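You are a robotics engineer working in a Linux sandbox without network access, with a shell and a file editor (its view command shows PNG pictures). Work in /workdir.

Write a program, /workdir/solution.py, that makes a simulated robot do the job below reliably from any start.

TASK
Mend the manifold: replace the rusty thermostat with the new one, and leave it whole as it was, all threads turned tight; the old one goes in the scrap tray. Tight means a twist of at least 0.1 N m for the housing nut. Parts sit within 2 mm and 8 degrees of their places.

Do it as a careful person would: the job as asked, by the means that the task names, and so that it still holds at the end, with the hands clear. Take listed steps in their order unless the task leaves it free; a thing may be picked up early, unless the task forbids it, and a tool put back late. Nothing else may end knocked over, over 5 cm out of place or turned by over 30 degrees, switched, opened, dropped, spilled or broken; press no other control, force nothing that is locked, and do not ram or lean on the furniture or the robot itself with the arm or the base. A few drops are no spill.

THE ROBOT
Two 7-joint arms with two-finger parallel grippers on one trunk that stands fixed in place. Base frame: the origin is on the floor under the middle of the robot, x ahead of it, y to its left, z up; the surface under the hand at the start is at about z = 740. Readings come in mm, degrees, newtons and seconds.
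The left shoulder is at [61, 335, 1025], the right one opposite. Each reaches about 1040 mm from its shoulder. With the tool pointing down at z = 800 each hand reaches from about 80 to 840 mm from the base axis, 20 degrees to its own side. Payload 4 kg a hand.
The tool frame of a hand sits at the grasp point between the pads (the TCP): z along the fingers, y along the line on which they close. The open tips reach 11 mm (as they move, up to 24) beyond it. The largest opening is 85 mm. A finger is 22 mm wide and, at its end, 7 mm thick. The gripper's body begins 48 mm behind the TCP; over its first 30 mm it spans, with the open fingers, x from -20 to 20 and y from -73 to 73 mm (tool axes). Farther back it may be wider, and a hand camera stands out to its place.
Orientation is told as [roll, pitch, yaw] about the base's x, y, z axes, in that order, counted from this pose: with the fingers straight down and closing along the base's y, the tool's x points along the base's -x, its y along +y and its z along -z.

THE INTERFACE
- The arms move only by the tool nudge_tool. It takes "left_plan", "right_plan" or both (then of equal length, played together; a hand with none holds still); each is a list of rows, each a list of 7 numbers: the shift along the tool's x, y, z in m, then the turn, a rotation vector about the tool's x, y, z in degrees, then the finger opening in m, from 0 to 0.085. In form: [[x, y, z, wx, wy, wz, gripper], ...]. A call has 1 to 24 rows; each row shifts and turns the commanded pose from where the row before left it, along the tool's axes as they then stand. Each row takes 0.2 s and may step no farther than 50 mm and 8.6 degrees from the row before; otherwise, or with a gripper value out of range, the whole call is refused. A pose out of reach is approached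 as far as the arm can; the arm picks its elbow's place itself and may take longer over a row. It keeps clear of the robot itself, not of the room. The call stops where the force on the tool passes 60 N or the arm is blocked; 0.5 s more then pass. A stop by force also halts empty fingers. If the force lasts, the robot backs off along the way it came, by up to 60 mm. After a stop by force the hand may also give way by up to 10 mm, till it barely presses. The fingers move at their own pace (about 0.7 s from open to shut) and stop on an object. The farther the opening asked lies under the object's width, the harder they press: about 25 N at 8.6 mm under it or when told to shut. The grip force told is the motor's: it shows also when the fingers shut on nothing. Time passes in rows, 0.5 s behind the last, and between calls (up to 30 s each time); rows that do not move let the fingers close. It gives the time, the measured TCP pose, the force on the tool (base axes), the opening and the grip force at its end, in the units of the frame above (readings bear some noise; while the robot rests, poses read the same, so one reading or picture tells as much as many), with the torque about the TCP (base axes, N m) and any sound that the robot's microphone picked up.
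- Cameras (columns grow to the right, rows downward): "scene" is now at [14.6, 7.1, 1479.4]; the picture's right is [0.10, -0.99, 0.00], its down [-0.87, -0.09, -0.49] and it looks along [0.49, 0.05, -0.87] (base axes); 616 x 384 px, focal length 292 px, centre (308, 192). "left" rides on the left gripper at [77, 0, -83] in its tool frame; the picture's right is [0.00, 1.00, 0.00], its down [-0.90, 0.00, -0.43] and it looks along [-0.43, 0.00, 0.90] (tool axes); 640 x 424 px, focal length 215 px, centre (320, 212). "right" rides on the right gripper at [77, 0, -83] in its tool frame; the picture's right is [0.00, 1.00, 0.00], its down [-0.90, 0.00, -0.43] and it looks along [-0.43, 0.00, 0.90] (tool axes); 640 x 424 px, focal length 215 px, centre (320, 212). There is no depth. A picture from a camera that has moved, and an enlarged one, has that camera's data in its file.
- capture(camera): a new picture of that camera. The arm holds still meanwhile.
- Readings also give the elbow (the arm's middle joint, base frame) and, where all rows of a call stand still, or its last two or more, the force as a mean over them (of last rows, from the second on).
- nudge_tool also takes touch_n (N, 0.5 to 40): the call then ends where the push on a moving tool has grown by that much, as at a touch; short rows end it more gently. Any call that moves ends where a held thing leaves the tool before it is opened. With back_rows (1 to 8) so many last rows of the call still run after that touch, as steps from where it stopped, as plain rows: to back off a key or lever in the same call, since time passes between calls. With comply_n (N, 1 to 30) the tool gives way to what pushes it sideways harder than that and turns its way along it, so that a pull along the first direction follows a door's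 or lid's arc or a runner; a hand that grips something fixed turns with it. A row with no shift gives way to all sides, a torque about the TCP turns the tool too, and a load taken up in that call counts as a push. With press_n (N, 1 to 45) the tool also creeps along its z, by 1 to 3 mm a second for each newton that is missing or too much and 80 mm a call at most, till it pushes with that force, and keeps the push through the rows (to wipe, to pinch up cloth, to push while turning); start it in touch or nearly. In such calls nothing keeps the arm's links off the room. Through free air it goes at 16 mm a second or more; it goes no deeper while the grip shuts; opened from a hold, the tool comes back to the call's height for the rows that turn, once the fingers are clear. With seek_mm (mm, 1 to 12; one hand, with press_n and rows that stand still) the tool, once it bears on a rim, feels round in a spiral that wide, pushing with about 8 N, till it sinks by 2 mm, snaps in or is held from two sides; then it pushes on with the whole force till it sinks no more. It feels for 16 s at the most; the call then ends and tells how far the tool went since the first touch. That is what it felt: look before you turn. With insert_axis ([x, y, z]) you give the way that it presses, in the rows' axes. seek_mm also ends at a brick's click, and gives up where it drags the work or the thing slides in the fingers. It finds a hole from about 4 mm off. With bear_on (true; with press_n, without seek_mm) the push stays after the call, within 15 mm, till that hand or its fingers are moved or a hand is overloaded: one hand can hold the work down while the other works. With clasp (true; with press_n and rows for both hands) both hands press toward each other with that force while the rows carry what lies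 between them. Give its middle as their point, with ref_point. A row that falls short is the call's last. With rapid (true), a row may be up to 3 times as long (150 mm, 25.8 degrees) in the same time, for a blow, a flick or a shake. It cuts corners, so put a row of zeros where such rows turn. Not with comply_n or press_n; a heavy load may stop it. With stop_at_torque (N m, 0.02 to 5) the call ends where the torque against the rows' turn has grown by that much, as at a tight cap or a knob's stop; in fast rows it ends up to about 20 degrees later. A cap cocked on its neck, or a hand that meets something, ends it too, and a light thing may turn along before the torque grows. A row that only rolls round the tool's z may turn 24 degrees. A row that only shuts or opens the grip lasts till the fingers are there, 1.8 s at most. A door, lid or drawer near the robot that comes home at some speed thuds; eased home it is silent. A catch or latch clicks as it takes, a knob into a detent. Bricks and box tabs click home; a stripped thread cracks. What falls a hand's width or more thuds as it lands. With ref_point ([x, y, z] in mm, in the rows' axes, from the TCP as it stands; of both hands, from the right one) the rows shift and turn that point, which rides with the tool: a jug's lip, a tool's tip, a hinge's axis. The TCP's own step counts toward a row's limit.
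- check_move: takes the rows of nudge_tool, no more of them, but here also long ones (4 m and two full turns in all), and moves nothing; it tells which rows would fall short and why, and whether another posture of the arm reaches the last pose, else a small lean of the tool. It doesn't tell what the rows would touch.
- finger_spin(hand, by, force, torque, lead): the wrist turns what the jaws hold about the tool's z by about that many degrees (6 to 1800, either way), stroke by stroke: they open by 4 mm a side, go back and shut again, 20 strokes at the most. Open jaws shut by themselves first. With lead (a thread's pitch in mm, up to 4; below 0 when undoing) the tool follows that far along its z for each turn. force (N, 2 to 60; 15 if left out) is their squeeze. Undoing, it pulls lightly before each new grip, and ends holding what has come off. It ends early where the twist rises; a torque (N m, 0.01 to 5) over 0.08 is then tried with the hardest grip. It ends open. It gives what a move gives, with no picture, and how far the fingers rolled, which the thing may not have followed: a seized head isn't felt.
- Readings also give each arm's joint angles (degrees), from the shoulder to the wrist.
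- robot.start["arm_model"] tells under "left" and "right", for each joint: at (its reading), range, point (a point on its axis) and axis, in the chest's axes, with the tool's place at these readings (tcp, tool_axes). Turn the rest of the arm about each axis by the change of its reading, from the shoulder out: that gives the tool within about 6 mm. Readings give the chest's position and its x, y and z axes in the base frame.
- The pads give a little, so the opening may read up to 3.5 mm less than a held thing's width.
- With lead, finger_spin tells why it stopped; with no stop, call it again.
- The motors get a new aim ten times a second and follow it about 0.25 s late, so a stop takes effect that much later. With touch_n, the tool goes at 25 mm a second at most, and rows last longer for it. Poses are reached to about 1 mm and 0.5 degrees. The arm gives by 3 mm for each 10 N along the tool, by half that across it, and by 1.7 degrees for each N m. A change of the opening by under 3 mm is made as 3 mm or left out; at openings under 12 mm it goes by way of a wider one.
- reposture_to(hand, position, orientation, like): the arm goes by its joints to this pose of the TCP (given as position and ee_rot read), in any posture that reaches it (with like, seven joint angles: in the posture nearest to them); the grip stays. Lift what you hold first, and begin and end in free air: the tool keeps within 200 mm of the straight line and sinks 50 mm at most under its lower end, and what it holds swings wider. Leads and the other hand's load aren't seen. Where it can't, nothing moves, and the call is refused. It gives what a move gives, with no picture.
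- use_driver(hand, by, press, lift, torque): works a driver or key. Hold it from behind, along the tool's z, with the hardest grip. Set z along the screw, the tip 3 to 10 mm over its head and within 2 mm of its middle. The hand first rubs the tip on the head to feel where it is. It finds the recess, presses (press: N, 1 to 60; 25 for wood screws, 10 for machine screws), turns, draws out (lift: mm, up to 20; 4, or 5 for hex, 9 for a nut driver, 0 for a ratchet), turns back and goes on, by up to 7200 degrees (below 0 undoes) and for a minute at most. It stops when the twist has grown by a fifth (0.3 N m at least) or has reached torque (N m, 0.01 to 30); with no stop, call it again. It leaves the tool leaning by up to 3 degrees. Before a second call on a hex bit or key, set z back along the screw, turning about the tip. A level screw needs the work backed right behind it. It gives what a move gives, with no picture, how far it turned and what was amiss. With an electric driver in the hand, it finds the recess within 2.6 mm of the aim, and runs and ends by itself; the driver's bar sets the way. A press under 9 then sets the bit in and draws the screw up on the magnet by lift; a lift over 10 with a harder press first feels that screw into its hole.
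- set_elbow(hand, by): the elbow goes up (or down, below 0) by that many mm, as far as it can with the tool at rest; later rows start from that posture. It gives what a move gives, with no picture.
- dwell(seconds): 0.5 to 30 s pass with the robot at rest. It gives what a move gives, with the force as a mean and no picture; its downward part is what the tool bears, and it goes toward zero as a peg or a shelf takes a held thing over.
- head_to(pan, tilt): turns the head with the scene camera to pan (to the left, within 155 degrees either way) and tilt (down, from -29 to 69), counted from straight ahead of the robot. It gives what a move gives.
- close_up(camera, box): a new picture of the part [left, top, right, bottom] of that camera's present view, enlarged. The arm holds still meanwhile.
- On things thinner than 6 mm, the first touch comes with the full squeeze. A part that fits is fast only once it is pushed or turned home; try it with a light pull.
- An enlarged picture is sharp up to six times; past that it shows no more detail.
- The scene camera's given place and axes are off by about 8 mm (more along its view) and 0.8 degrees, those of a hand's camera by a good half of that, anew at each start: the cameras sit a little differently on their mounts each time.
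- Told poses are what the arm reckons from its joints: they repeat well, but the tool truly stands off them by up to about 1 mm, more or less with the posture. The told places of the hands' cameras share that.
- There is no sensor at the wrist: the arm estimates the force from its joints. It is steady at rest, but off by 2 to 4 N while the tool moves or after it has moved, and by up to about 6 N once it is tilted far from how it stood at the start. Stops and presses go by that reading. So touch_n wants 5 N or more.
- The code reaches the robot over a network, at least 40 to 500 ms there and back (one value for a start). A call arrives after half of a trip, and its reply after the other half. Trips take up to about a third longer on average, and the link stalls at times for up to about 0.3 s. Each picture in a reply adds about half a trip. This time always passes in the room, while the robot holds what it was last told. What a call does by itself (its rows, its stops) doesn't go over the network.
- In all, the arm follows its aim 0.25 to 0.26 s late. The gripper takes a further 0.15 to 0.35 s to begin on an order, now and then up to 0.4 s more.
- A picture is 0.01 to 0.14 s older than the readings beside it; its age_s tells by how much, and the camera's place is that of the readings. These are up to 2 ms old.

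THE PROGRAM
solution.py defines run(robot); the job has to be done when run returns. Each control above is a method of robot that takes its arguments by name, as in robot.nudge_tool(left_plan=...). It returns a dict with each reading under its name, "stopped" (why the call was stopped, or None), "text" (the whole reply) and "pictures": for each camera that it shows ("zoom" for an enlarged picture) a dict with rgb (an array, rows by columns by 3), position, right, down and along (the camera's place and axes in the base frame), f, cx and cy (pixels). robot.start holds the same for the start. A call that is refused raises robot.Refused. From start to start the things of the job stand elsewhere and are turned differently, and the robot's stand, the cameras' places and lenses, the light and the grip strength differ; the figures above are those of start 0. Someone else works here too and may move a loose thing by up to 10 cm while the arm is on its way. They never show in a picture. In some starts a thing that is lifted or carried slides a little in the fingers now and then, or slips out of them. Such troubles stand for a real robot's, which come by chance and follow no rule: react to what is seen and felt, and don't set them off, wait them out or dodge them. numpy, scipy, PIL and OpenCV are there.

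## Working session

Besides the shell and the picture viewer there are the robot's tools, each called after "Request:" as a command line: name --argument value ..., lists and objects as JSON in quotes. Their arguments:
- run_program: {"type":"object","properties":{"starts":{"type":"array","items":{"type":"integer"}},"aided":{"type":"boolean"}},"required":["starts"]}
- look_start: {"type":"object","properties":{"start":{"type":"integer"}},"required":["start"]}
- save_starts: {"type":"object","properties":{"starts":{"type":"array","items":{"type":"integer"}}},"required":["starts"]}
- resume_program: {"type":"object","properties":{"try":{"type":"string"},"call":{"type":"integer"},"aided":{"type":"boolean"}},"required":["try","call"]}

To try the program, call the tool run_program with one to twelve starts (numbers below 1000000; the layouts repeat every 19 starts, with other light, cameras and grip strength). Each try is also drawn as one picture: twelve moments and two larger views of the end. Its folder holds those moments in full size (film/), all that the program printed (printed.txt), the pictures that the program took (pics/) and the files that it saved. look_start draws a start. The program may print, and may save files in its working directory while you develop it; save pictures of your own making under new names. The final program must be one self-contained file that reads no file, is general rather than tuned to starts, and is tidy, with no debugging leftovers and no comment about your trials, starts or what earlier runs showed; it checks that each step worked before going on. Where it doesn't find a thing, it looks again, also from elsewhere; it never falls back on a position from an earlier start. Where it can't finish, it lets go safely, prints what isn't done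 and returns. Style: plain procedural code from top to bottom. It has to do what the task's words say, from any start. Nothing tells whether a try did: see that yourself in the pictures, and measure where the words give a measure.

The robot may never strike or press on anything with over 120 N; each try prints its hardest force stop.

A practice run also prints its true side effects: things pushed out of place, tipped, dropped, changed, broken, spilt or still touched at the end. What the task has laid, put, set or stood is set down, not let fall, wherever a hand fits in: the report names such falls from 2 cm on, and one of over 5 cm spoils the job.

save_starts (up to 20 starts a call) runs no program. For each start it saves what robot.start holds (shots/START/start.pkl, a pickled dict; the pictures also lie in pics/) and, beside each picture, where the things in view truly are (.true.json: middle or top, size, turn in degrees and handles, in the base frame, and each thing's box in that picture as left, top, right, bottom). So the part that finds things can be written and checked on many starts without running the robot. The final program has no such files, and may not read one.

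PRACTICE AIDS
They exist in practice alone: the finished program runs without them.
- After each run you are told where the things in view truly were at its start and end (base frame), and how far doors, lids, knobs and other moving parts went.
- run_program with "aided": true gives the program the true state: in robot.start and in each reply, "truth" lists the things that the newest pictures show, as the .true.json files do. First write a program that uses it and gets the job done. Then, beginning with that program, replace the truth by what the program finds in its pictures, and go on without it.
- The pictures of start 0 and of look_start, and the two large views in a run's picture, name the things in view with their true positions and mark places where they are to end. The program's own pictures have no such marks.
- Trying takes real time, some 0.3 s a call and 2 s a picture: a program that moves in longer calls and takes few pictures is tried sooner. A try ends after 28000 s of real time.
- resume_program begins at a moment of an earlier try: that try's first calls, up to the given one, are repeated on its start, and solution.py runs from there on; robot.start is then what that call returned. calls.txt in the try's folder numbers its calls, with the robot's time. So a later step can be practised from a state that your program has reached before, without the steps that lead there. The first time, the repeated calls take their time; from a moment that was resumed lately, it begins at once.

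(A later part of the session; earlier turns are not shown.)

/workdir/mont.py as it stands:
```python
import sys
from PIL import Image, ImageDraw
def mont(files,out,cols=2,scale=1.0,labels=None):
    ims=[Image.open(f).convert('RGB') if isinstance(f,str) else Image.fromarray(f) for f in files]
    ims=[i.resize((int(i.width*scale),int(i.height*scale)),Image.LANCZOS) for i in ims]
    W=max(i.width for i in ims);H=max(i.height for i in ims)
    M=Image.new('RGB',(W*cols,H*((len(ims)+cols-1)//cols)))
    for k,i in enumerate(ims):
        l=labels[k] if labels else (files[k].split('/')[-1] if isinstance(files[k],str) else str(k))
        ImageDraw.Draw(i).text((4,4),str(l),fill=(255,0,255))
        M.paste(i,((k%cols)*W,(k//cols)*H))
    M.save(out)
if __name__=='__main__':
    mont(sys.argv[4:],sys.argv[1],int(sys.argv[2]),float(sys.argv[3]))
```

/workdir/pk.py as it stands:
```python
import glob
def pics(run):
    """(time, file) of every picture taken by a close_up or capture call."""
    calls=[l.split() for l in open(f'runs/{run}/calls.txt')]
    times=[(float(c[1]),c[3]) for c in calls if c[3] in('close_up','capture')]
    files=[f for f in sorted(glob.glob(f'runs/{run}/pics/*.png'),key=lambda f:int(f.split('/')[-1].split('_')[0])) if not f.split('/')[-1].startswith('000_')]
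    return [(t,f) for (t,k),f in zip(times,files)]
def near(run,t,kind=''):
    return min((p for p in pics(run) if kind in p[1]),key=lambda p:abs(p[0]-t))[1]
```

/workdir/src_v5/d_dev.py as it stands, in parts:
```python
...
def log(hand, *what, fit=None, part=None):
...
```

Request:
run_program --starts '[50,69,88,107,61,62,63,64,65,66,67,68]' --aided true

```text
start 50: the program ran to its end; ended at 1446 s after 672 calls; force stops 0; side effects: none; picture: runs/031_start50/film.png
truly, at the start (base frame, mm): water manifold middle [411.0, -57.0, 785.0], turned -51.0 degrees; thermostat middle [399.0, 322.0, 774.0], turned 13.0 degrees; thermostat housing middle [417.0, -52.0, 845.0], turned -51.0 degrees; housing nut middle [387.0, -16.0, 827.0], turned -51.0 degrees; housing nut middle [447.0, -89.0, 827.0], turned -51.0 degrees; rusty thermostat middle [417.0, -52.0, 805.0], turned -51.0 degrees; scrap tray top [402.0, -302.0, 744.0], turned -108.0 degrees; spare part board middle [394.0, 280.0, 760.0], turned -115.0 degrees; thermostat leaflet middle [650.0, -37.0, 873.0], turned -93.0 degrees; scrap tray middle [402.0, -302.0, 754.0], turned -108.0 degrees
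truly, at the end (base frame, mm): water manifold middle [411.0, -57.0, 785.0], turned -51.0 degrees; thermostat housing middle [418.0, -53.0, 845.0], turned -51.0 degrees; housing nut middle [387.0, -16.0, 827.0], turned -76.0 degrees; housing nut middle [447.0, -89.0, 827.0], turned -17.0 degrees; rusty thermostat middle [404.0, -302.0, 768.0], turned -81.0 degrees; scrap tray top [402.0, -302.0, 744.0], turned -108.0 degrees; scrap tray middle [402.0, -302.0, 754.0], turned -108.0 degrees; spare part board middle [394.0, 280.0, 760.0], turned -115.0 degrees; red plug middle [437.0, 617.0, 748.0], turned 0.0 degrees; red plug middle [507.0, 622.0, 748.0], turned 0.0 degrees; orange t-shirt middle [388.0, -670.0, 751.0], its own corners (two of the hem, then the upper outer ends) [[546.0, -624.0, 748.0], [546.0, -716.0, 750.0], [443.0, -770.0, 750.0], [443.0, -569.0, 750.0]], the middle of its top edge [571.0, -669.0, 742.0], 29% lying open; red plug middle [472.0, 652.0, 748.0], turned 0.0 degrees; red plug middle [542.0, 657.0, 748.0], turned 0.0 degrees; black plug middle [577.0, 667.0, 748.0], turned 0.0 degrees
Done: the new thermostat is in, both nuts are tight and the rusty one is in the scrap tray.

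start 69: the program ran to its end; ended at 1540 s after 869 calls; force stops 0; side effects: none; picture: runs/031_start69/film.png
truly, at the start (base frame, mm): water manifold middle [411.0, -57.0, 785.0], turned -51.0 degrees; thermostat middle [399.0, 322.0, 774.0], turned 13.0 degrees; thermostat housing middle [417.0, -52.0, 845.0], turned -51.0 degrees; housing nut middle [387.0, -16.0, 827.0], turned -51.0 degrees; housing nut middle [447.0, -89.0, 827.0], turned -51.0 degrees; rusty thermostat middle [417.0, -52.0, 805.0], turned -51.0 degrees; scrap tray top [402.0, -302.0, 744.0], turned -108.0 degrees; scrap tray middle [402.0, -302.0, 754.0], turned -108.0 degrees; thermostat leaflet middle [650.0, -37.0, 873.0], turned -93.0 degrees; spare part board middle [394.0, 280.0, 760.0], turned -115.0 degrees
truly, at the end (base frame, mm): water manifold middle [411.0, -57.0, 785.0], turned -51.0 degrees; thermostat middle [399.0, 322.0, 774.0], turned 13.0 degrees; thermostat housing middle [434.0, 117.0, 773.0], turned -50.0 degrees; housing nut middle [322.0, 72.0, 745.0], turned -41.0 degrees; housing nut middle [506.0, -162.0, 745.0], turned -40.0 degrees; rusty thermostat middle [403.0, -302.0, 768.0], turned -81.0 degrees; scrap tray top [402.0, -302.0, 744.0], turned -108.0 degrees; scrap tray middle [402.0, -302.0, 754.0], turned -108.0 degrees; spare part board middle [394.0, 280.0, 760.0], turned -115.0 degrees; red plug middle [437.0, 617.0, 748.0], turned 0.0 degrees; red plug middle [507.0, 622.0, 748.0], turned 0.0 degrees; orange t-shirt middle [388.0, -670.0, 751.0], its own corners (two of the hem, then the upper outer ends) [[546.0, -624.0, 748.0], [546.0, -716.0, 750.0], [443.0, -770.0, 750.0], [443.0, -569.0, 750.0]], the middle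 of its top edge [571.0, -669.0, 742.0], 29% lying open; red plug middle [472.0, 652.0, 748.0], turned 0.0 degrees; red plug middle [542.0, 657.0, 748.0], turned 0.0 degrees; black plug middle [577.0, 667.0, 748.0], turned 0.0 degrees
Trouble: the new thermostat is nowhere to be seen
Trouble: the new thermostat is out of the right hand's reach
Trouble: the new thermostat is nowhere to be seen
Trouble: the new thermostat is out of the right hand's reach
Trouble: the new thermostat is nowhere to be seen
Not done: fit the new thermostat; put the housing back; put the first nut back; put the second nut back; tighten the first nut; tighten the second nut; see that the rusty thermostat is still in the tray

start 88: the program ran to its end; ended at 1203 s after 647 calls; force stops 0; side effects: none; picture: runs/031_start88/film.png
truly, at the start (base frame, mm): water manifold middle [411.0, -57.0, 785.0], turned -51.0 degrees; thermostat middle [399.0, 322.0, 774.0], turned 13.0 degrees; thermostat housing middle [417.0, -52.0, 845.0], turned -51.0 degrees; housing nut middle [387.0, -16.0, 827.0], turned -51.0 degrees; housing nut middle [447.0, -89.0, 827.0], turned -51.0 degrees; scrap tray top [402.0, -302.0, 744.0], turned -108.0 degrees; spare part board middle [394.0, 280.0, 760.0], turned -115.0 degrees; scrap tray middle [402.0, -302.0, 754.0], turned -108.0 degrees; thermostat leaflet middle [650.0, -37.0, 873.0], turned -93.0 degrees
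truly, at the end (base frame, mm): water manifold middle [411.0, -57.0, 785.0], turned -51.0 degrees; thermostat housing middle [417.0, -53.0, 845.0], turned -50.0 degrees; housing nut middle [387.0, -16.0, 827.0], turned -69.0 degrees; housing nut middle [447.0, -89.0, 827.0], turned -10.0 degrees; rusty thermostat middle [403.0, -302.0, 768.0], turned -80.0 degrees; scrap tray top [402.0, -302.0, 744.0], turned -108.0 degrees; scrap tray middle [402.0, -302.0, 754.0], turned -108.0 degrees; spare part board middle [394.0, 280.0, 760.0], turned -115.0 degrees; red plug middle [437.0, 617.0, 748.0], turned 0.0 degrees; red plug middle [507.0, 622.0, 748.0], turned 0.0 degrees; orange t-shirt middle [388.0, -670.0, 751.0], its own corners (two of the hem, then the upper outer ends) [[546.0, -624.0, 748.0], [546.0, -716.0, 750.0], [443.0, -770.0, 750.0], [443.0, -569.0, 750.0]], the middle of its top edge [571.0, -669.0, 742.0], 29% lying open; red plug middle [472.0, 652.0, 748.0], turned 0.0 degrees; red plug middle [542.0, 657.0, 748.0], turned 0.0 degrees; black plug middle [577.0, 667.0, 748.0], turned 0.0 degrees
Done: the new thermostat is in, both nuts are tight and the rusty one is in the scrap tray.

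start 107: the program ran to its end; ended at 1306 s after 683 calls; force stops 0; side effects: none; picture: runs/031_start107/film.png
truly, at the start (base frame, mm): water manifold middle [411.0, -57.0, 785.0], turned -51.0 degrees; thermostat middle [399.0, 322.0, 774.0], turned 13.0 degrees; thermostat housing middle [417.0, -52.0, 845.0], turned -51.0 degrees; housing nut middle [387.0, -16.0, 827.0], turned -51.0 degrees; housing nut middle [447.0, -89.0, 827.0], turned -51.0 degrees; scrap tray top [402.0, -302.0, 744.0], turned -108.0 degrees; scrap tray middle [402.0, -302.0, 754.0], turned -108.0 degrees; thermostat leaflet middle [650.0, -37.0, 873.0], turned -93.0 degrees; spare part board middle [394.0, 280.0, 760.0], turned -115.0 degrees
truly, at the end (base frame, mm): water manifold middle [411.0, -57.0, 785.0], turned -51.0 degrees; thermostat housing middle [417.0, -52.0, 845.0], turned -51.0 degrees; housing nut middle [387.0, -16.0, 827.0], turned -12.0 degrees; housing nut middle [447.0, -89.0, 827.0], turned -9.0 degrees; rusty thermostat middle [404.0, -302.0, 768.0], turned -81.0 degrees; scrap tray top [402.0, -302.0, 744.0], turned -108.0 degrees; scrap tray middle [402.0, -302.0, 754.0], turned -108.0 degrees; spare part board middle [394.0, 280.0, 760.0], turned -115.0 degrees; red plug middle [437.0, 617.0, 748.0], turned 0.0 degrees; red plug middle [507.0, 622.0, 748.0], turned 0.0 degrees; orange t-shirt middle [388.0, -670.0, 751.0], its own corners (two of the hem, then the upper outer ends) [[546.0, -624.0, 748.0], [546.0, -716.0, 750.0], [443.0, -770.0, 750.0], [443.0, -569.0, 750.0]], the middle of its top edge [571.0, -669.0, 742.0], 29% lying open; red plug middle [472.0, 652.0, 748.0], turned 0.0 degrees; red plug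 middle [542.0, 657.0, 748.0], turned 0.0 degrees; black plug middle [577.0, 667.0, 748.0], turned 0.0 degrees
Trouble: the housing is no longer where it was
Trouble: the housing has not gone home
Done: the new thermostat is in, both nuts are tight and the rusty one is in the scrap tray.

start 61: the program ran to its end; ended at 1235 s after 668 calls; force stops 0; side effects: none; picture: runs/031_start61/film.png
truly, at the start (base frame, mm): water manifold middle [456.0, 61.0, 785.0], turned -51.0 degrees; thermostat middle [503.0, 351.0, 773.0], turned -14.0 degrees; thermostat housing middle [462.0, 66.0, 845.0], turned -51.0 degrees; housing nut middle [433.0, 102.0, 827.0], turned -51.0 degrees; housing nut middle [492.0, 29.0, 827.0], turned -51.0 degrees; scrap tray top [436.0, -299.0, 744.0], turned -82.0 degrees; spare part board middle [480.0, 286.0, 760.0], turned -65.0 degrees
truly, at the end (base frame, mm): water manifold middle [456.0, 61.0, 785.0], turned -51.0 degrees; thermostat housing middle [462.0, 66.0, 845.0], turned -51.0 degrees; housing nut middle [433.0, 103.0, 827.0], turned -6.0 degrees; housing nut middle [492.0, 29.0, 827.0], turned -8.0 degrees; rusty thermostat middle [437.0, -299.0, 768.0], turned -81.0 degrees; scrap tray top [436.0, -299.0, 744.0], turned -82.0 degrees; scrap tray middle [436.0, -299.0, 754.0], turned -82.0 degrees; red plug middle [487.0, 567.0, 748.0], turned 0.0 degrees; spare part board middle [480.0, 286.0, 760.0], turned -65.0 degrees; red plug middle [522.0, 602.0, 748.0], turned 0.0 degrees; red plug middle [557.0, 572.0, 748.0], turned 0.0 degrees; red plug middle [592.0, 607.0, 748.0], turned 0.0 degrees; orange t-shirt middle [438.0, -720.0, 751.0], its own corners (two of the hem, then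 the upper outer ends) [[595.0, -674.0, 748.0], [595.0, -766.0, 750.0], [493.0, -820.0, 750.0], [493.0, -619.0, 750.0]], the middle of its top edge [621.0, -720.0, 742.0], 29% lying open; black plug middle [627.0, 617.0, 748.0], turned 0.0 degrees
Trouble: the housing slipped out of the fingers
Done: the new thermostat is in, both nuts are tight and the rusty one is in the scrap tray.

start 62: the program ran to its end; ended at 1248 s after 652 calls; force stops 0; side effects: none; picture: runs/031_start62/film.png
truly, at the start (base frame, mm): water manifold middle [383.0, -84.0, 785.0], turned -159.0 degrees; thermostat middle [415.0, 217.0, 773.0], turned 112.0 degrees; thermostat housing middle [385.0, -91.0, 845.0], turned -159.0 degrees; housing nut middle [429.0, -74.0, 827.0], turned -159.0 degrees; housing nut middle [341.0, -108.0, 827.0], turned -159.0 degrees; rusty thermostat middle [385.0, -91.0, 805.0], turned -159.0 degrees; scrap tray top [366.0, -399.0, 744.0], turned -110.0 degrees; thermostat leaflet middle [643.0, -44.0, 873.0], turned -85.0 degrees; spare part board middle [447.0, 179.0, 760.0], turned -79.0 degrees; scrap tray middle [366.0, -399.0, 754.0], turned -110.0 degrees
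truly, at the end (base frame, mm): water manifold middle [383.0, -84.0, 785.0], turned -159.0 degrees; thermostat middle [386.0, -91.0, 805.0], turned 21.0 degrees; thermostat housing middle [385.0, -91.0, 845.0], turned -160.0 degrees; housing nut middle [429.0, -75.0, 827.0], turned 127.0 degrees; housing nut middle [341.0, -108.0, 827.0], turned 127.0 degrees; rusty thermostat middle [366.0, -400.0, 768.0], turned -159.0 degrees; scrap tray top [366.0, -399.0, 744.0], turned -110.0 degrees; scrap tray middle [366.0, -399.0, 754.0], turned -110.0 degrees; red plug middle [437.0, 517.0, 748.0], turned 0.0 degrees; red plug middle [472.0, 552.0, 748.0], turned 0.0 degrees; red plug middle [507.0, 522.0, 748.0], turned 0.0 degrees; red plug middle [542.0, 557.0, 748.0], turned 0.0 degrees; black plug middle [577.0, 567.0, 748.0], turned 0.0 degrees; spare part board middle [447.0, 179.0, 760.0], turned -79.0 degrees
Done: the new thermostat is in, both nuts are tight and the rusty one is in the scrap tray.

start 63: the program ran to its end; ended at 1323 s after 651 calls; force stops 0; side effects: none; picture: runs/031_start63/film.png
truly, at the start (base frame, mm): water manifold middle [374.0, -18.0, 785.0], turned -72.0 degrees; thermostat middle [353.0, 287.0, 774.0], turned 134.0 degrees; thermostat housing middle [381.0, -16.0, 845.0], turned -72.0 degrees; housing nut middle [367.0, 29.0, 827.0], turned -72.0 degrees; housing nut middle [396.0, -60.0, 827.0], turned -72.0 degrees; rusty thermostat middle [381.0, -16.0, 805.0], turned -72.0 degrees; scrap tray top [420.0, -289.0, 744.0], turned -101.0 degrees; scrap tray middle [420.0, -289.0, 754.0], turned -101.0 degrees; thermostat leaflet middle [640.0, 56.0, 873.0], turned -109.0 degrees; spare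 part board middle [392.0, 268.0, 760.0], turned -112.0 degrees
truly, at the end (base frame, mm): water manifold middle [374.0, -18.0, 785.0], turned -72.0 degrees; thermostat middle [382.0, -15.0, 805.0], turned 107.0 degrees; thermostat housing middle [382.0, -16.0, 845.0], turned -71.0 degrees; housing nut middle [366.0, 29.0, 827.0], turned -91.0 degrees; housing nut middle [396.0, -60.0, 827.0], turned -46.0 degrees; rusty thermostat middle [421.0, -290.0, 768.0], turned -71.0 degrees; scrap tray top [420.0, -289.0, 744.0], turned -101.0 degrees; scrap tray middle [420.0, -289.0, 754.0], turned -101.0 degrees; spare part board middle [392.0, 268.0, 760.0], turned -112.0 degrees; red plug middle [437.0, 617.0, 748.0], turned 0.0 degrees; red plug middle [507.0, 622.0, 748.0], turned 0.0 degrees; orange t-shirt middle [388.0, -670.0, 751.0], its own corners (two of the hem, then the upper outer ends) [[546.0, -624.0, 748.0], [546.0, -716.0, 750.0], [443.0, -770.0, 750.0], [443.0, -569.0, 750.0]], the middle of its top edge [571.0, -669.0, 742.0], 29% lying open; red plug middle [472.0, 652.0, 748.0], turned 0.0 degrees; red plug middle [542.0, 657.0, 748.0], turned 0.0 degrees; black plug middle [577.0, 667.0, 748.0], turned 0.0 degrees
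Done: the new thermostat is in, both nuts are tight and the rusty one is in the scrap tray.

start 64: the program ran to its end; ended at 1303 s after 646 calls; force stops 0; side effects: none; picture: runs/031_start64/film.png
truly, at the start (base frame, mm): water manifold middle [491.0, 45.0, 785.0], turned -67.0 degrees; thermostat middle [513.0, 459.0, 777.0], turned -63.0 degrees; thermostat housing middle [498.0, 48.0, 845.0], turned -67.0 degrees; housing nut middle [480.0, 91.0, 827.0], turned -67.0 degrees; housing nut middle [516.0, 4.0, 827.0], turned -67.0 degrees; scrap tray top [469.0, -210.0, 744.0], turned -70.0 degrees; scrap tray middle [469.0, -210.0, 754.0], turned -70.0 degrees; spare part board middle [513.0, 459.0, 760.0], turned -63.0 degrees; thermostat leaflet middle [760.0, 115.0, 873.0], turned -94.0 degrees
truly, at the end (base frame, mm): water manifold middle [491.0, 45.0, 785.0], turned -67.0 degrees; thermostat housing middle [498.0, 48.0, 845.0], turned -68.0 degrees; housing nut middle [480.0, 91.0, 827.0], turned -81.0 degrees; housing nut middle [516.0, 4.0, 827.0], turned -19.0 degrees; rusty thermostat middle [469.0, -210.0, 768.0], turned -67.0 degrees; scrap tray top [469.0, -210.0, 744.0], turned -70.0 degrees; spare part board middle [513.0, 459.0, 760.0], turned -63.0 degrees; orange t-shirt middle [488.0, -570.0, 751.0], its own corners (two of the hem, then the upper outer ends) [[645.0, -524.0, 748.0], [645.0, -616.0, 750.0], [543.0, -670.0, 750.0], [543.0, -469.0, 750.0]], the middle of its top edge [671.0, -570.0, 742.0], 29% lying open; scrap tray middle [469.0, -210.0, 754.0], turned -70.0 degrees
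Done: the new thermostat is in, both nuts are tight and the rusty one is in the scrap tray.

start 65: the program ran to its end; ended at 1459 s after 717 calls; force stops 0; side effects: none; picture: runs/031_start65/film.png
truly, at the start (base frame, mm): water manifold middle [311.0, 106.0, 785.0], turned -83.0 degrees; thermostat middle [480.0, 344.0, 763.0], turned -164.0 degrees; thermostat housing middle [318.0, 107.0, 845.0], turned -83.0 degrees; housing nut middle [312.0, 153.0, 827.0], turned -83.0 degrees; housing nut middle [324.0, 60.0, 827.0], turned -83.0 degrees; rusty thermostat middle [318.0, 107.0, 805.0], turned -83.0 degrees; scrap tray top [382.0, -242.0, 744.0], turned -86.0 degrees; spare part board middle [393.0, 358.0, 760.0], turned -92.0 degrees; thermostat leaflet middle [623.0, 85.0, 873.0], turned -81.0 degrees; scrap tray middle [382.0, -242.0, 754.0], turned -86.0 degrees; red plug middle [507.0, 672.0, 748.0], turned 0.0 degrees; red plug middle [437.0, 667.0, 748.0], turned 0.0 degrees
truly, at the end (base frame, mm): water manifold middle [310.0, 106.0, 785.0], turned -83.0 degrees; thermostat housing middle [318.0, 107.0, 845.0], turned -83.0 degrees; housing nut middle [312.0, 153.0, 827.0], turned -107.0 degrees; housing nut middle [324.0, 60.0, 827.0], turned -108.0 degrees; rusty thermostat middle [384.0, -242.0, 768.0], turned -82.0 degrees; scrap tray top [382.0, -242.0, 744.0], turned -86.0 degrees; spare part board middle [393.0, 358.0, 760.0], turned -92.0 degrees; orange t-shirt middle [388.0, -620.0, 751.0], its own corners (two of the hem, then the upper outer ends) [[546.0, -574.0, 748.0], [546.0, -666.0, 750.0], [443.0, -720.0, 750.0], [443.0, -519.0, 750.0]], the middle of its top edge [571.0, -619.0,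 742.0], 29% lying open; scrap tray middle [382.0, -242.0, 754.0], turned -86.0 degrees; red plug middle [437.0, 667.0, 748.0], turned 0.0 degrees; red plug middle [507.0, 672.0, 748.0], turned 0.0 degrees; red plug middle [472.0, 702.0, 748.0], turned 0.0 degrees
Done: the new thermostat is in, both nuts are tight and the rusty one is in the scrap tray.

start 66: the program ran to its end; ended at 1314 s after 696 calls; force stops 0; side effects: none; picture: runs/031_start66/film.png
truly, at the start (base frame, mm): water manifold middle [474.0, 12.0, 785.0], turned -86.0 degrees; thermostat middle [491.0, 391.0, 765.0], turned -28.0 degrees; thermostat housing middle [482.0, 13.0, 845.0], turned -86.0 degrees; housing nut middle [479.0, 59.0, 827.0], turned -86.0 degrees; housing nut middle [484.0, -34.0, 827.0], turned -86.0 degrees; scrap tray top [487.0, -195.0, 744.0], turned -76.0 degrees; scrap tray middle [487.0, -195.0, 754.0], turned -76.0 degrees; spare part board middle [467.0, 330.0, 760.0], turned -125.0 degrees; thermostat leaflet middle [727.0, 57.0, 873.0], turned -100.0 degrees
truly, at the end (base frame, mm): water manifold middle [474.0, 12.0, 785.0], turned -86.0 degrees; thermostat housing middle [482.0, 13.0, 845.0], turned -86.0 degrees; housing nut middle [479.0, 60.0, 827.0], turned -100.0 degrees; housing nut middle [485.0, -34.0, 827.0], turned -102.0 degrees; rusty thermostat middle [488.0, -196.0, 768.0], turned -86.0 degrees; scrap tray top [487.0, -194.0, 744.0], turned -76.0 degrees; spare part board middle [467.0, 330.0, 760.0], turned -125.0 degrees; orange t-shirt middle [438.0, -620.0, 751.0], its own corners (two of the hem, then the upper outer ends) [[596.0, -574.0, 748.0], [596.0, -666.0, 750.0], [493.0, -720.0,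 750.0], [493.0, -519.0, 750.0]], the middle of its top edge [621.0, -619.0, 742.0], 29% lying open; red plug middle [487.0, 667.0, 748.0], turned 0.0 degrees; scrap tray middle [487.0, -194.0, 754.0], turned -76.0 degrees; red plug middle [557.0, 672.0, 748.0], turned 0.0 degrees; red plug middle [522.0, 702.0, 748.0], turned 0.0 degrees
Done: the new thermostat is in, both nuts are tight and the rusty one is in the scrap tray.

start 67: the program ran to its end; ended at 1277 s after 656 calls; force stops 0; side effects: none; picture: runs/031_start67/film.png
truly, at the start (base frame, mm): water manifold middle [443.0, -26.0, 785.0], turned -27.0 degrees; thermostat middle [408.0, 225.0, 773.0], turned 36.0 degrees; thermostat housing middle [447.0, -19.0, 845.0], turned -27.0 degrees; housing nut middle [405.0, 2.0, 827.0], turned -27.0 degrees; housing nut middle [489.0, -40.0, 827.0], turned -27.0 degrees; scrap tray top [423.0, -366.0, 744.0], turned -75.0 degrees; spare part board middle [457.0, 239.0, 760.0], turned -110.0 degrees; scrap tray middle [423.0, -366.0, 754.0], turned -75.0 degrees
truly, at the end (base frame, mm): water manifold middle [443.0, -26.0, 785.0], turned -27.0 degrees; thermostat middle [447.0, -20.0, 805.0], turned -27.0 degrees; thermostat housing middle [448.0, -19.0, 845.0], turned -27.0 degrees; housing nut middle [405.0, 2.0, 827.0], turned 10.0 degrees; housing nut middle [489.0, -40.0, 827.0], turned 68.0 degrees; rusty thermostat middle [424.0, -366.0, 768.0], turned -87.0 degrees; scrap tray top [423.0, -366.0, 744.0], turned -75.0 degrees; scrap tray middle [423.0, -366.0, 754.0], turned -75.0 degrees; red plug middle [487.0, 517.0, 748.0], turned 0.0 degrees; red plug middle [522.0, 552.0, 748.0], turned 0.0 degrees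; red plug middle [557.0, 522.0, 748.0], turned 0.0 degrees; spare part board middle [457.0, 239.0, 760.0], turned -110.0 degrees; red plug middle [592.0, 557.0, 748.0], turned 0.0 degrees; black plug middle [627.0, 567.0, 748.0], turned 0.0 degrees
Done: the new thermostat is in, both nuts are tight and the rusty one is in the scrap tray.

start 68: the program ran to its end; ended at 1188 s after 667 calls; force stops 0; side effects: none; picture: runs/031_start68/film.png
truly, at the start (base frame, mm): water manifold middle [429.0, -14.0, 785.0], turned -37.0 degrees; thermostat middle [401.0, 360.0, 777.0], turned -98.0 degrees; thermostat housing middle [433.0, -8.0, 845.0], turned -37.0 degrees; housing nut middle [396.0, 20.0, 827.0], turned -37.0 degrees; housing nut middle [471.0, -37.0, 827.0], turned -37.0 degrees; rusty thermostat middle [433.0, -8.0, 805.0], turned -37.0 degrees; scrap tray top [413.0, -266.0, 744.0], turned -101.0 degrees; scrap tray middle [413.0, -266.0, 754.0], turned -101.0 degrees; spare part board middle [401.0, 360.0, 760.0], turned -98.0 degrees; thermostat leaflet middle [705.0, 49.0, 873.0], turned -83.0 degrees
truly, at the end (base frame, mm): water manifold middle [429.0, -14.0, 785.0], turned -37.0 degrees; thermostat housing middle [434.0, -9.0, 845.0], turned -37.0 degrees; housing nut middle [396.0, 20.0, 827.0], turned -55.0 degrees; housing nut middle [471.0, -37.0, 827.0], turned 6.0 degrees; rusty thermostat middle [414.0, -268.0, 768.0], turned -67.0 degrees; scrap tray top [413.0, -266.0, 744.0], turned -101.0 degrees; spare part board middle [401.0, 360.0, 760.0], turned -98.0 degrees; scrap tray middle [413.0, -266.0, 754.0], turned -101.0 degrees; orange t-shirt middle [438.0, -620.0, 751.0], its own corners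 (two of the hem, then the upper outer ends) [[596.0, -574.0, 748.0], [596.0, -666.0, 750.0], [493.0, -720.0, 750.0], [493.0, -519.0, 750.0]], the middle of its top edge [621.0, -619.0, 742.0], 29% lying open; red plug middle [487.0, 667.0, 748.0], turned 0.0 degrees; red plug middle [557.0, 672.0, 748.0], turned 0.0 degrees; red plug middle [522.0, 702.0, 748.0], turned 0.0 degrees
Trouble: the second nut is no longer where it was
Done: the new thermostat is in, both nuts are tight and the rusty one is in the scrap tray.
```

```bash
cd /workdir && awk '/fit the new/{f=1} f' runs/031_start69/log.txt | sed 's/| w.*//' | cut -c1-190 | head -50; python3 - <<'EOF'
from pk import pics
from mont import mont
import re
t0=[float(l.split()[0]) for l in open('runs/031_start69/log.txt') if 'fit the new' in l][0]
P=[p for p in pics('031_start69') if t0<p[0]][:11]
mont(['runs/031_start69/pics/000_scene.png']+[p[1] for p in P],'m69.png',4,0.6,['start']+[str(round(p[0])) for p in P])
EOF
```

```text
 539.6 l STEP fit the new thermostat  
 549.8 r repostured [ 379.8 -440.2 1069.8] None  
 554.0 l recognise 1 new thermostat 0.6 score 0.75 at [398.6  321.49 777.32] tilt 9.1 yaw 12.6 | off [-0.48 -1.14 -0.63] tilt 9 dyaw -0 
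 558.4 l drift [1.2  0.08 0.2 ] [-0.06 -0.19  0.72]  
 559.5 l recognise 1 new thermostat 0.62 score 0.84 at [398.7  321.19 777.17] tilt 9.4 yaw 12.6 | off [-0.46 -1.44 -0.78] tilt 9 dyaw -0 
 568.2 l repostured [ 380.1  439.4 1070.2] None  
 570.1 l changes [array([165.58, 600.52, 762.  ]), array([163.5 , 489.52, 762.  ])]  
 571.8 l lookout [409.2  335.52 770.  ] 0 [array([408.74,   9.85, 762.  ]), array([444.69, -32.53, 762.  ]), array([361.45, -15.66, 762.  ]), array([ 411.12, -105.68,  762.  ])]  
 573.1 l recognise 1 new thermostat 0.14 score 0.40 at [438.44  92.44 839.83] tilt 121.4 yaw -96.8 | off [  36.81 -231.73   67.92] tilt 9 dyaw 70 
 577.0 l recognise 1 new thermostat 0.14 score 0.36 at [467.36  68.61 851.59] tilt 121.5 yaw 134.2 | off [  65.73 -255.55   79.68] tilt 9 dyaw -59 
 580.9 l recognise 1 new thermostat 0.15 score 0.35 at [352.65  -7.33 752.78] tilt 64.3 yaw 64.8 | off [ -48.63 -326.54  -22.95] tilt 9 dyaw 52 
 580.9 l sunk 52.52  
 584.6 l recognise 1 new thermostat 0.32 score 0.33 at [423.96 -19.26 837.54] tilt 14.5 yaw 171.0 | off [  24.31 -342.03   59.67] tilt 9 dyaw -22 
 589.6 l lookout [409.2  335.52 770.  ] -75 [array([399.95, 321.8 , 762.  ]), array([416.4, 149.6, 762. ]), array([180.8, 360.9, 762. ]), array([180.42, 305.65, 762.  ])]  
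 590.9 l recognise 1 new thermostat 0.63 score 0.77 at [399.04 322.32 777.82] tilt 8.6 yaw 12.5 | off [-0.08 -0.27 -0.14] tilt 9 dyaw -0 
 594.8 l recognise 1 new thermostat 0.11 score 0.22 at [408.36 138.35 739.68] tilt 76.4 yaw 26.2 | off [  11.08 -180.16  -35.25] tilt 9 dyaw 13 
 594.8 l sunk 26.56  
 598.7 l recognise 1 new thermostat 0.1 score 0.44 at [236.4  326.71 847.64] tilt 56.6 yaw 166.6 | off [-159.26    4.71   71.44] tilt 9 dyaw -26 
 602.6 l recognise 1 new thermostat 0.09 score 0.42 at [260.82 301.46 852.39] tilt 119.5 yaw -4.3 | off [-141.66  -20.55   80.36] tilt 9 dyaw -17 
 608.6 l lookout [409.2  335.52 770.  ] 75 [array([397.58, 316.73, 762.  ]), array([183.12, 516.6 , 762.  ]), array([179.21, 465.33, 762.  ]), array([180.61, 357.05, 762.  ])]  
 609.8 l recognise 1 new thermostat 0.65 score 0.65 at [398.68 321.14 778.57] tilt 4.4 yaw 10.1 | off [-0.31 -1.16  0.59] tilt 9 dyaw -3 
 611.5 l recognise 1 new thermostat 0.14 score 0.38 at [241.59 493.29 859.02] tilt 60.4 yaw 152.3 | off [-153.94  171.27   83.05] tilt 9 dyaw -41 
 615.3 l recognise 1 new thermostat 0.16 score 0.28 at [192.37 448.7  773.08] tilt 60.3 yaw 128.1 | off [-203.16  126.66   -2.9 ] tilt 9 dyaw -65 
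 618.8 l recognise 1 new thermostat 0.08 score 0.44 at [238.43 362.47 850.99] tilt 56.4 yaw 7.4 | off [-157.24   40.45   74.77] tilt 9 dyaw -6 
 624.9 l drift [-1.4  0.5 -0.2] [-0.09 -0.18 -0.42]  
 624.9 l lookout (360, 150) 0 [array([397.68, 333.81, 762.  ]), array([357.02, -11.79, 762.  ]), array([421.64, 128.1 , 762.  ]), array([393.21,  17.25, 762.  ])]  
 626.1 l recognise 1 new thermostat 0.61 score 0.65 at [398.62 321.06 778.93] tilt 8.8 yaw 13.5 | off [-0.49 -1.55  0.97] tilt 9 dyaw 0 
 629.9 l recognise 1 new thermostat 0.17 score 0.37 at [384.44  33.13 863.99] tilt 97.8 yaw -121.6 | off [ -12.05 -291.94   90.53] tilt 9 dyaw 45 
 633.7 l recognise 1 new thermostat 0.38 score 0.38 at [432.56 116.31 780.82] tilt 8.9 yaw 145.6 | off [  34.06 -205.33    2.87] tilt 9 dyaw -47 
 637.2 l recognise 1 new thermostat 0.15 score 0.35 at [418.23  60.44 856.97] tilt 81.7 yaw 96.2 | off [  22.29 -259.05   82.39] tilt 9 dyaw 83 
 641.9 l drift [-1.4  0.8 -0.5] [ 0.    0.   -0.22]  
 641.9 l lookout (360, 150) -75 [array([614.82, -36.73, 762.  ]), array([652.34, -53.97, 762.  ]), array([616.93, -22.05, 762.  ])]  
 643.1 l recognise 1 new thermostat 0.26 score 0.40 at [523.27  -2.44 864.89] tilt 125.6 yaw 140.1 | off [ 127.29 -325.65   93.22] tilt 9 dyaw -53 
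 646.7 l recognise 1 new thermostat 0.32 score 0.40 at [664.58 -61.3  747.72] tilt 164.5 yaw 74.6 | off [ 266.65 -383.3   -22.42] tilt 9 dyaw 62 
 650.4 l recognise 1 new thermostat 0.25 score 0.43 at [526.47   2.59 863.36] tilt 125.8 yaw -34.2 | off [ 130.48 -320.61   91.7 ] tilt 9 dyaw -47 
 656.2 l drift [-1.3  0.8  0.1] [-0.05 -0.22 -0.42]  
 656.2 l lookout (360, 150) 75 [array([601.83, -56.86, 762.  ]), array([ 606.74, -179.74,  762.  ]), array([595.91, -80.7 , 762.  ])]  
 657.5 l recognise 1 new thermostat 0.24 score 0.44 at [539.32  32.83 866.23] tilt 123.4 yaw 116.3 | off [ 143.45 -290.36   94.44] tilt 9 dyaw -77 
 661.1 l recognise 1 new thermostat 0.23 score 0.44 at [571.01 -69.99 863.8 ] tilt 109.6 yaw -55.6 | off [ 169.55 -394.85   91.14] tilt 9 dyaw -69 
 664.7 l recognise 1 new thermostat 0.22 score 0.40 at [575.37 -66.73 803.08] tilt 109.6 yaw -83.5 | off [ 173.92 -391.59   30.42] tilt 9 dyaw 83 
 669.7 l drift [-1.4  0.2 -0.8] [-0.07  0.21 -0.15]  
 669.7 l lookout (500, 150) 0 [array([583.97, -53.83, 762.  ]), array([ 584.13, -170.22,  762.  ]), array([399.67,  14.5 , 762.  ]), array([438.56, 102.  , 762.  ])]  
 670.9 l recognise 1 new thermostat 0.28 score 0.45 at [580.74 -21.66 846.29] tilt 91.1 yaw 85.0 | off [ 177.75 -343.43   72.37] tilt 9 dyaw 72 
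 674.5 l recognise 1 new thermostat 0.28 score 0.50 at [ 569.63 -116.82  839.1 ] tilt 92.3 yaw 89.1 | off [ 174.62 -439.04   65.26] tilt 9 dyaw 76 
 678.2 l recognise 1 new thermostat 0.13 score 0.44 at [441.38  48.06 813.1 ] tilt 115.0 yaw 148.6 | off [  39.58 -276.24   40.79] tilt 9 dyaw -44 
 681.8 l recognise 1 new thermostat 0.3 score 0.40 at [459.04 123.95 844.15] tilt 163.9 yaw -105.7 | off [  59.57 -199.06   74.  ] tilt 9 dyaw 61 
 685.9 l lookout (500, 150) -75 [array([363.37,  -9.72, 762.  ])]  
 687.1 l recognise 1 new thermostat 0.17 score 0.44 at [352.03  -2.77 747.12] tilt 94.8 yaw 28.9 | off [ -49.5  -321.69  -26.54] tilt 9 dyaw 16 
 687.1 l sunk 31.96  
 692.3 l lookout (500, 150) 75 [array([177.41, 403.27, 762.  ])]  
```

View /workdir/m69.png

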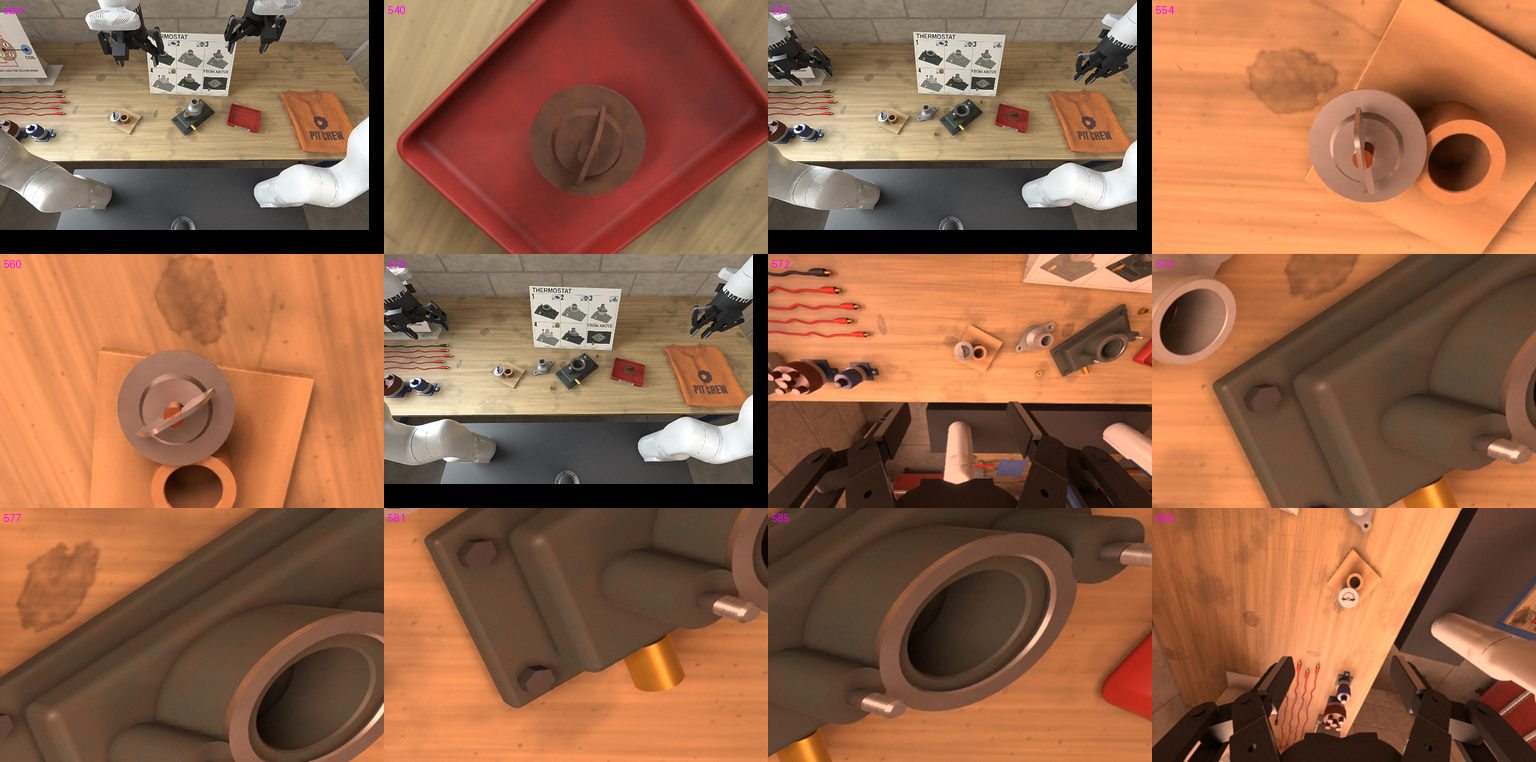

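```bash
cd /workdir && ls shots | sort -n | tr '\n' ' '; ls shots/$(ls shots | head -1) shots/$(ls shots | head -1)/pics; ls runs | sed 's/_start.*//' | uniq -c | tail -20; df -h . | tail -1; cat dv.py
```

```text
0 1 2 3 4 5 6 7 8 9 10 11 12 13 14 15 16 17 18 19 20 21 22 23 24 25 26 27 28 29 30 31 32 33 34 35 36 37 shots/0:
pics
start.pkl

shots/0/pics:
000_left.json
000_left.png
000_left.true.json
000_right.json
000_right.png
000_right.true.json
000_scene.json
000_scene.png
000_scene.true.json
      1 012
      1 013
      1 014
      4 015
      3 016
      1 017
      8 018
      8 019
      6 020
      6 021
      6 022
     10 023
     10 024
     10 025
      1 026
      1 027
      1 028
     12 029
     12 030
     12 031
/dev/vda        252G  7.4G   74G  10% /
import sys,glob,json,time
sys.path.insert(0,'/workdir')
exec(open('/workdir/src/a_vision.py').read())
from cal import load
from tr import truth,start
from mont import mont
np.set_printoptions(precision=2,suppress=True,linewidth=200)
def draw(view,model,p,R,edges=False):
    im=view['rgb'].copy()
    if edges: im[edge_distances(view).min(0)==0]=(0,255,255)
    for u,v in project(view,seen_edges(model,(view['at']-p)@R)[:,:3]@R.T+p):
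        cv2.circle(im,(int(round(u*8)),int(round(v*8))),10,(255,0,255),-1,cv2.LINE_AA,3)
    return im
def frame(a,yaw=0):
    a=unit(a); ax=np.cross(UP,a); ang=np.degrees(np.arctan2(np.linalg.norm(ax),a[2]))
    return turn(unit(ax+[1e-9,0,0])*ang)@turn([0,0,yaw])
def zooms(s,h,ks,run='011'):
    fs=sorted(glob.glob(f'runs/{run}_start{s}/pics/*_zoom.png')); m=np.load(f'tmp/m_{s}_{h}.npy')
    return [view_of(load(fs[k]),m) for k in ks]
import re
def entries(run):
    """(label, hand, view, pose estimate) for every logged fit of a run, paired with the last zoom picture before it."""
    calls=[l.split() for l in open(f'runs/{run}/calls.txt')]
    times=[float(c[1]) for c in calls if c[3]=='close_up']
    files=sorted(glob.glob(f'runs/{run}/pics/*_zoom.png'),key=lambda f:int(f.split('/')[-1].split('_')[0]))
    err={'l':np.zeros(6),'r':np.zeros(6)}; out=[]
    for l in open(f'runs/{run}/printed.txt'):
        m=re.match(r'\s*([\d.]+) ([lr]) (.*?)score ([\d.]+) at \[(.*?)\] tilt ([\d.]+) yaw ([-\d.]+)',l)
        if not m: continue
        t,h,label=float(m[1]),m[2],m[3]
        if label.startswith('calibrated'): err[h]=np.array(re.search(r'\[(.*?)\]',label)[1].split(),float)
        k=int(np.argmin([abs(x-t-0.4) for x in times]))
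        out.append(dict(t=t,label=label.split('[')[0].strip(),hand=h,file=files[k],prev=files[k-1],err=err[h].copy(),score=float(m[4]),p=np.array(m[5].split(),float),tilt=float(m[6]),yaw=float(m[7]),line=l.strip()))
    return out
```

Request:
save_starts --starts '[69,1000,1001,1002,1003,1004,1005,1006,1007,1008,1009,1010,1011,1012,1013,1014,1015,1016,1017,1018]'

```text
shots/69: start.pkl, pics/000_scene.true.json, pics/000_right.true.json, pics/000_left.true.json
shots/1000: start.pkl, pics/000_scene.true.json, pics/000_right.true.json, pics/000_left.true.json
shots/1001: start.pkl, pics/000_scene.true.json, pics/000_right.true.json, pics/000_left.true.json
shots/1002: start.pkl, pics/000_scene.true.json, pics/000_right.true.json, pics/000_left.true.json
shots/1003: start.pkl, pics/000_scene.true.json, pics/000_right.true.json, pics/000_left.true.json
shots/1004: start.pkl, pics/000_scene.true.json, pics/000_right.true.json, pics/000_left.true.json
shots/1005: start.pkl, pics/000_scene.true.json, pics/000_right.true.json, pics/000_left.true.json
shots/1006: start.pkl, pics/000_scene.true.json, pics/000_right.true.json, pics/000_left.true.json
shots/1007: start.pkl, pics/000_scene.true.json, pics/000_right.true.json, pics/000_left.true.json
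shots/1008: start.pkl, pics/000_scene.true.json, pics/000_right.true.json, pics/000_left.true.json
shots/1009: start.pkl, pics/000_scene.true.json, pics/000_right.true.json, pics/000_left.true.json
shots/1010: start.pkl, pics/000_scene.true.json, pics/000_right.true.json, pics/000_left.true.json
shots/1011: start.pkl, pics/000_scene.true.json, pics/000_right.true.json, pics/000_left.true.json
shots/1012: start.pkl, pics/000_scene.true.json, pics/000_right.true.json, pics/000_left.true.json
shots/1013: start.pkl, pics/000_scene.true.json, pics/000_right.true.json, pics/000_left.true.json
shots/1014: start.pkl, pics/000_scene.true.json, pics/000_right.true.json, pics/000_left.true.json
shots/1015: start.pkl, pics/000_scene.true.json, pics/000_right.true.json, pics/000_left.true.json
shots/1016: start.pkl, pics/000_scene.true.json, pics/000_right.true.json, pics/000_left.true.json
shots/1017: start.pkl, pics/000_scene.true.json, pics/000_right.true.json, pics/000_left.true.json
shots/1018: start.pkl, pics/000_scene.true.json, pics/000_right.true.json, pics/000_left.true.json
```

Request:
save_starts --starts '[1019,1020,1021,1022,1023,1024,1025,1026,1027,1028,1029,1030,1031,1032,1033,1034,1035,1036,1037,1038]'

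```text
shots/1019: start.pkl, pics/000_scene.true.json, pics/000_right.true.json, pics/000_left.true.json
shots/1020: start.pkl, pics/000_scene.true.json, pics/000_right.true.json, pics/000_left.true.json
shots/1021: start.pkl, pics/000_scene.true.json, pics/000_right.true.json, pics/000_left.true.json
shots/1022: start.pkl, pics/000_scene.true.json, pics/000_right.true.json, pics/000_left.true.json
shots/1023: start.pkl, pics/000_scene.true.json, pics/000_right.true.json, pics/000_left.true.json
shots/1024: start.pkl, pics/000_scene.true.json, pics/000_right.true.json, pics/000_left.true.json
shots/1025: start.pkl, pics/000_scene.true.json, pics/000_right.true.json, pics/000_left.true.json
shots/1026: start.pkl, pics/000_scene.true.json, pics/000_right.true.json, pics/000_left.true.json
shots/1027: start.pkl, pics/000_scene.true.json, pics/000_right.true.json, pics/000_left.true.json
shots/1028: start.pkl, pics/000_scene.true.json, pics/000_right.true.json, pics/000_left.true.json
shots/1029: start.pkl, pics/000_scene.true.json, pics/000_right.true.json, pics/000_left.true.json
shots/1030: start.pkl, pics/000_scene.true.json, pics/000_right.true.json, pics/000_left.true.json
shots/1031: start.pkl, pics/000_scene.true.json, pics/000_right.true.json, pics/000_left.true.json
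shots/1032: start.pkl, pics/000_scene.true.json, pics/000_right.true.json, pics/000_left.true.json
shots/1033: start.pkl, pics/000_scene.true.json, pics/000_right.true.json, pics/000_left.true.json
shots/1034: start.pkl, pics/000_scene.true.json, pics/000_right.true.json, pics/000_left.true.json
shots/1035: start.pkl, pics/000_scene.true.json, pics/000_right.true.json, pics/000_left.true.json
shots/1036: start.pkl, pics/000_scene.true.json, pics/000_right.true.json, pics/000_left.true.json
shots/1037: start.pkl, pics/000_scene.true.json, pics/000_right.true.json, pics/000_left.true.json
shots/1038: start.pkl, pics/000_scene.true.json, pics/000_right.true.json, pics/000_left.true.json
```

Request:
save_starts --starts '[1039,1040,1041,1042,1043,1044,1045,1046,1047,1048,1049,1050,1051,1052,1053,1054,1055,1056,1057,1058]'

```text
shots/1039: start.pkl, pics/000_scene.true.json, pics/000_right.true.json, pics/000_left.true.json
shots/1040: start.pkl, pics/000_scene.true.json, pics/000_right.true.json, pics/000_left.true.json
shots/1041: start.pkl, pics/000_scene.true.json, pics/000_right.true.json, pics/000_left.true.json
shots/1042: start.pkl, pics/000_scene.true.json, pics/000_right.true.json, pics/000_left.true.json
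shots/1043: start.pkl, pics/000_scene.true.json, pics/000_right.true.json, pics/000_left.true.json
shots/1044: start.pkl, pics/000_scene.true.json, pics/000_right.true.json, pics/000_left.true.json
shots/1045: start.pkl, pics/000_scene.true.json, pics/000_right.true.json, pics/000_left.true.json
shots/1046: start.pkl, pics/000_scene.true.json, pics/000_right.true.json, pics/000_left.true.json
shots/1047: start.pkl, pics/000_scene.true.json, pics/000_right.true.json, pics/000_left.true.json
shots/1048: start.pkl, pics/000_scene.true.json, pics/000_right.true.json, pics/000_left.true.json
shots/1049: start.pkl, pics/000_scene.true.json, pics/000_right.true.json, pics/000_left.true.json
shots/1050: start.pkl, pics/000_scene.true.json, pics/000_right.true.json, pics/000_left.true.json
shots/1051: start.pkl, pics/000_scene.true.json, pics/000_right.true.json, pics/000_left.true.json
shots/1052: start.pkl, pics/000_scene.true.json, pics/000_right.true.json, pics/000_left.true.json
shots/1053: start.pkl, pics/000_scene.true.json, pics/000_right.true.json, pics/000_left.true.json
shots/1054: start.pkl, pics/000_scene.true.json, pics/000_right.true.json, pics/000_left.true.json
shots/1055: start.pkl, pics/000_scene.true.json, pics/000_right.true.json, pics/000_left.true.json
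shots/1056: start.pkl, pics/000_scene.true.json, pics/000_right.true.json, pics/000_left.true.json
shots/1057: start.pkl, pics/000_scene.true.json, pics/000_right.true.json, pics/000_left.true.json
shots/1058: start.pkl, pics/000_scene.true.json, pics/000_right.true.json, pics/000_left.true.json
```

Request:
save_starts --starts '[1059,1060,1061,1062,1063,1064,1065,1066,1067,1068,1069,1070,1071,1072,1073,1074,1075,1076,1077,1078]'

```text
shots/1059: start.pkl, pics/000_scene.true.json, pics/000_right.true.json, pics/000_left.true.json
shots/1060: start.pkl, pics/000_scene.true.json, pics/000_right.true.json, pics/000_left.true.json
shots/1061: start.pkl, pics/000_scene.true.json, pics/000_right.true.json, pics/000_left.true.json
shots/1062: start.pkl, pics/000_scene.true.json, pics/000_right.true.json, pics/000_left.true.json
shots/1063: start.pkl, pics/000_scene.true.json, pics/000_right.true.json, pics/000_left.true.json
shots/1064: start.pkl, pics/000_scene.true.json, pics/000_right.true.json, pics/000_left.true.json
shots/1065: start.pkl, pics/000_scene.true.json, pics/000_right.true.json, pics/000_left.true.json
shots/1066: start.pkl, pics/000_scene.true.json, pics/000_right.true.json, pics/000_left.true.json
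shots/1067: start.pkl, pics/000_scene.true.json, pics/000_right.true.json, pics/000_left.true.json
shots/1068: start.pkl, pics/000_scene.true.json, pics/000_right.true.json, pics/000_left.true.json
shots/1069: start.pkl, pics/000_scene.true.json, pics/000_right.true.json, pics/000_left.true.json
shots/1070: start.pkl, pics/000_scene.true.json, pics/000_right.true.json, pics/000_left.true.json
shots/1071: start.pkl, pics/000_scene.true.json, pics/000_right.true.json, pics/000_left.true.json
shots/1072: start.pkl, pics/000_scene.true.json, pics/000_right.true.json, pics/000_left.true.json
shots/1073: start.pkl, pics/000_scene.true.json, pics/000_right.true.json, pics/000_left.true.json
shots/1074: start.pkl, pics/000_scene.true.json, pics/000_right.true.json, pics/000_left.true.json
shots/1075: start.pkl, pics/000_scene.true.json, pics/000_right.true.json, pics/000_left.true.json
shots/1076: start.pkl, pics/000_scene.true.json, pics/000_right.true.json, pics/000_left.true.json
shots/1077: start.pkl, pics/000_scene.true.json, pics/000_right.true.json, pics/000_left.true.json
shots/1078: start.pkl, pics/000_scene.true.json, pics/000_right.true.json, pics/000_left.true.json
```

Request:
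save_starts --starts '[1079,1080,1081,1082,1083,1084,1085,1086,1087,1088,1089,1090,1091,1092,1093,1094,1095,1096,1097,1098]'

```text
shots/1079: start.pkl, pics/000_scene.true.json, pics/000_right.true.json, pics/000_left.true.json
shots/1080: start.pkl, pics/000_scene.true.json, pics/000_right.true.json, pics/000_left.true.json
shots/1081: start.pkl, pics/000_scene.true.json, pics/000_right.true.json, pics/000_left.true.json
shots/1082: start.pkl, pics/000_scene.true.json, pics/000_right.true.json, pics/000_left.true.json
shots/1083: start.pkl, pics/000_scene.true.json, pics/000_right.true.json, pics/000_left.true.json
shots/1084: start.pkl, pics/000_scene.true.json, pics/000_right.true.json, pics/000_left.true.json
shots/1085: start.pkl, pics/000_scene.true.json, pics/000_right.true.json, pics/000_left.true.json
shots/1086: start.pkl, pics/000_scene.true.json, pics/000_right.true.json, pics/000_left.true.json
shots/1087: start.pkl, pics/000_scene.true.json, pics/000_right.true.json, pics/000_left.true.json
shots/1088: start.pkl, pics/000_scene.true.json, pics/000_right.true.json, pics/000_left.true.json
shots/1089: start.pkl, pics/000_scene.true.json, pics/000_right.true.json, pics/000_left.true.json
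shots/1090: start.pkl, pics/000_scene.true.json, pics/000_right.true.json, pics/000_left.true.json
shots/1091: start.pkl, pics/000_scene.true.json, pics/000_right.true.json, pics/000_left.true.json
shots/1092: start.pkl, pics/000_scene.true.json, pics/000_right.true.json, pics/000_left.true.json
shots/1093: start.pkl, pics/000_scene.true.json, pics/000_right.true.json, pics/000_left.true.json
shots/1094: start.pkl, pics/000_scene.true.json, pics/000_right.true.json, pics/000_left.true.json
shots/1095: start.pkl, pics/000_scene.true.json, pics/000_right.true.json, pics/000_left.true.json
shots/1096: start.pkl, pics/000_scene.true.json, pics/000_right.true.json, pics/000_left.true.json
shots/1097: start.pkl, pics/000_scene.true.json, pics/000_right.true.json, pics/000_left.true.json
shots/1098: start.pkl, pics/000_scene.true.json, pics/000_right.true.json, pics/000_left.true.json
```

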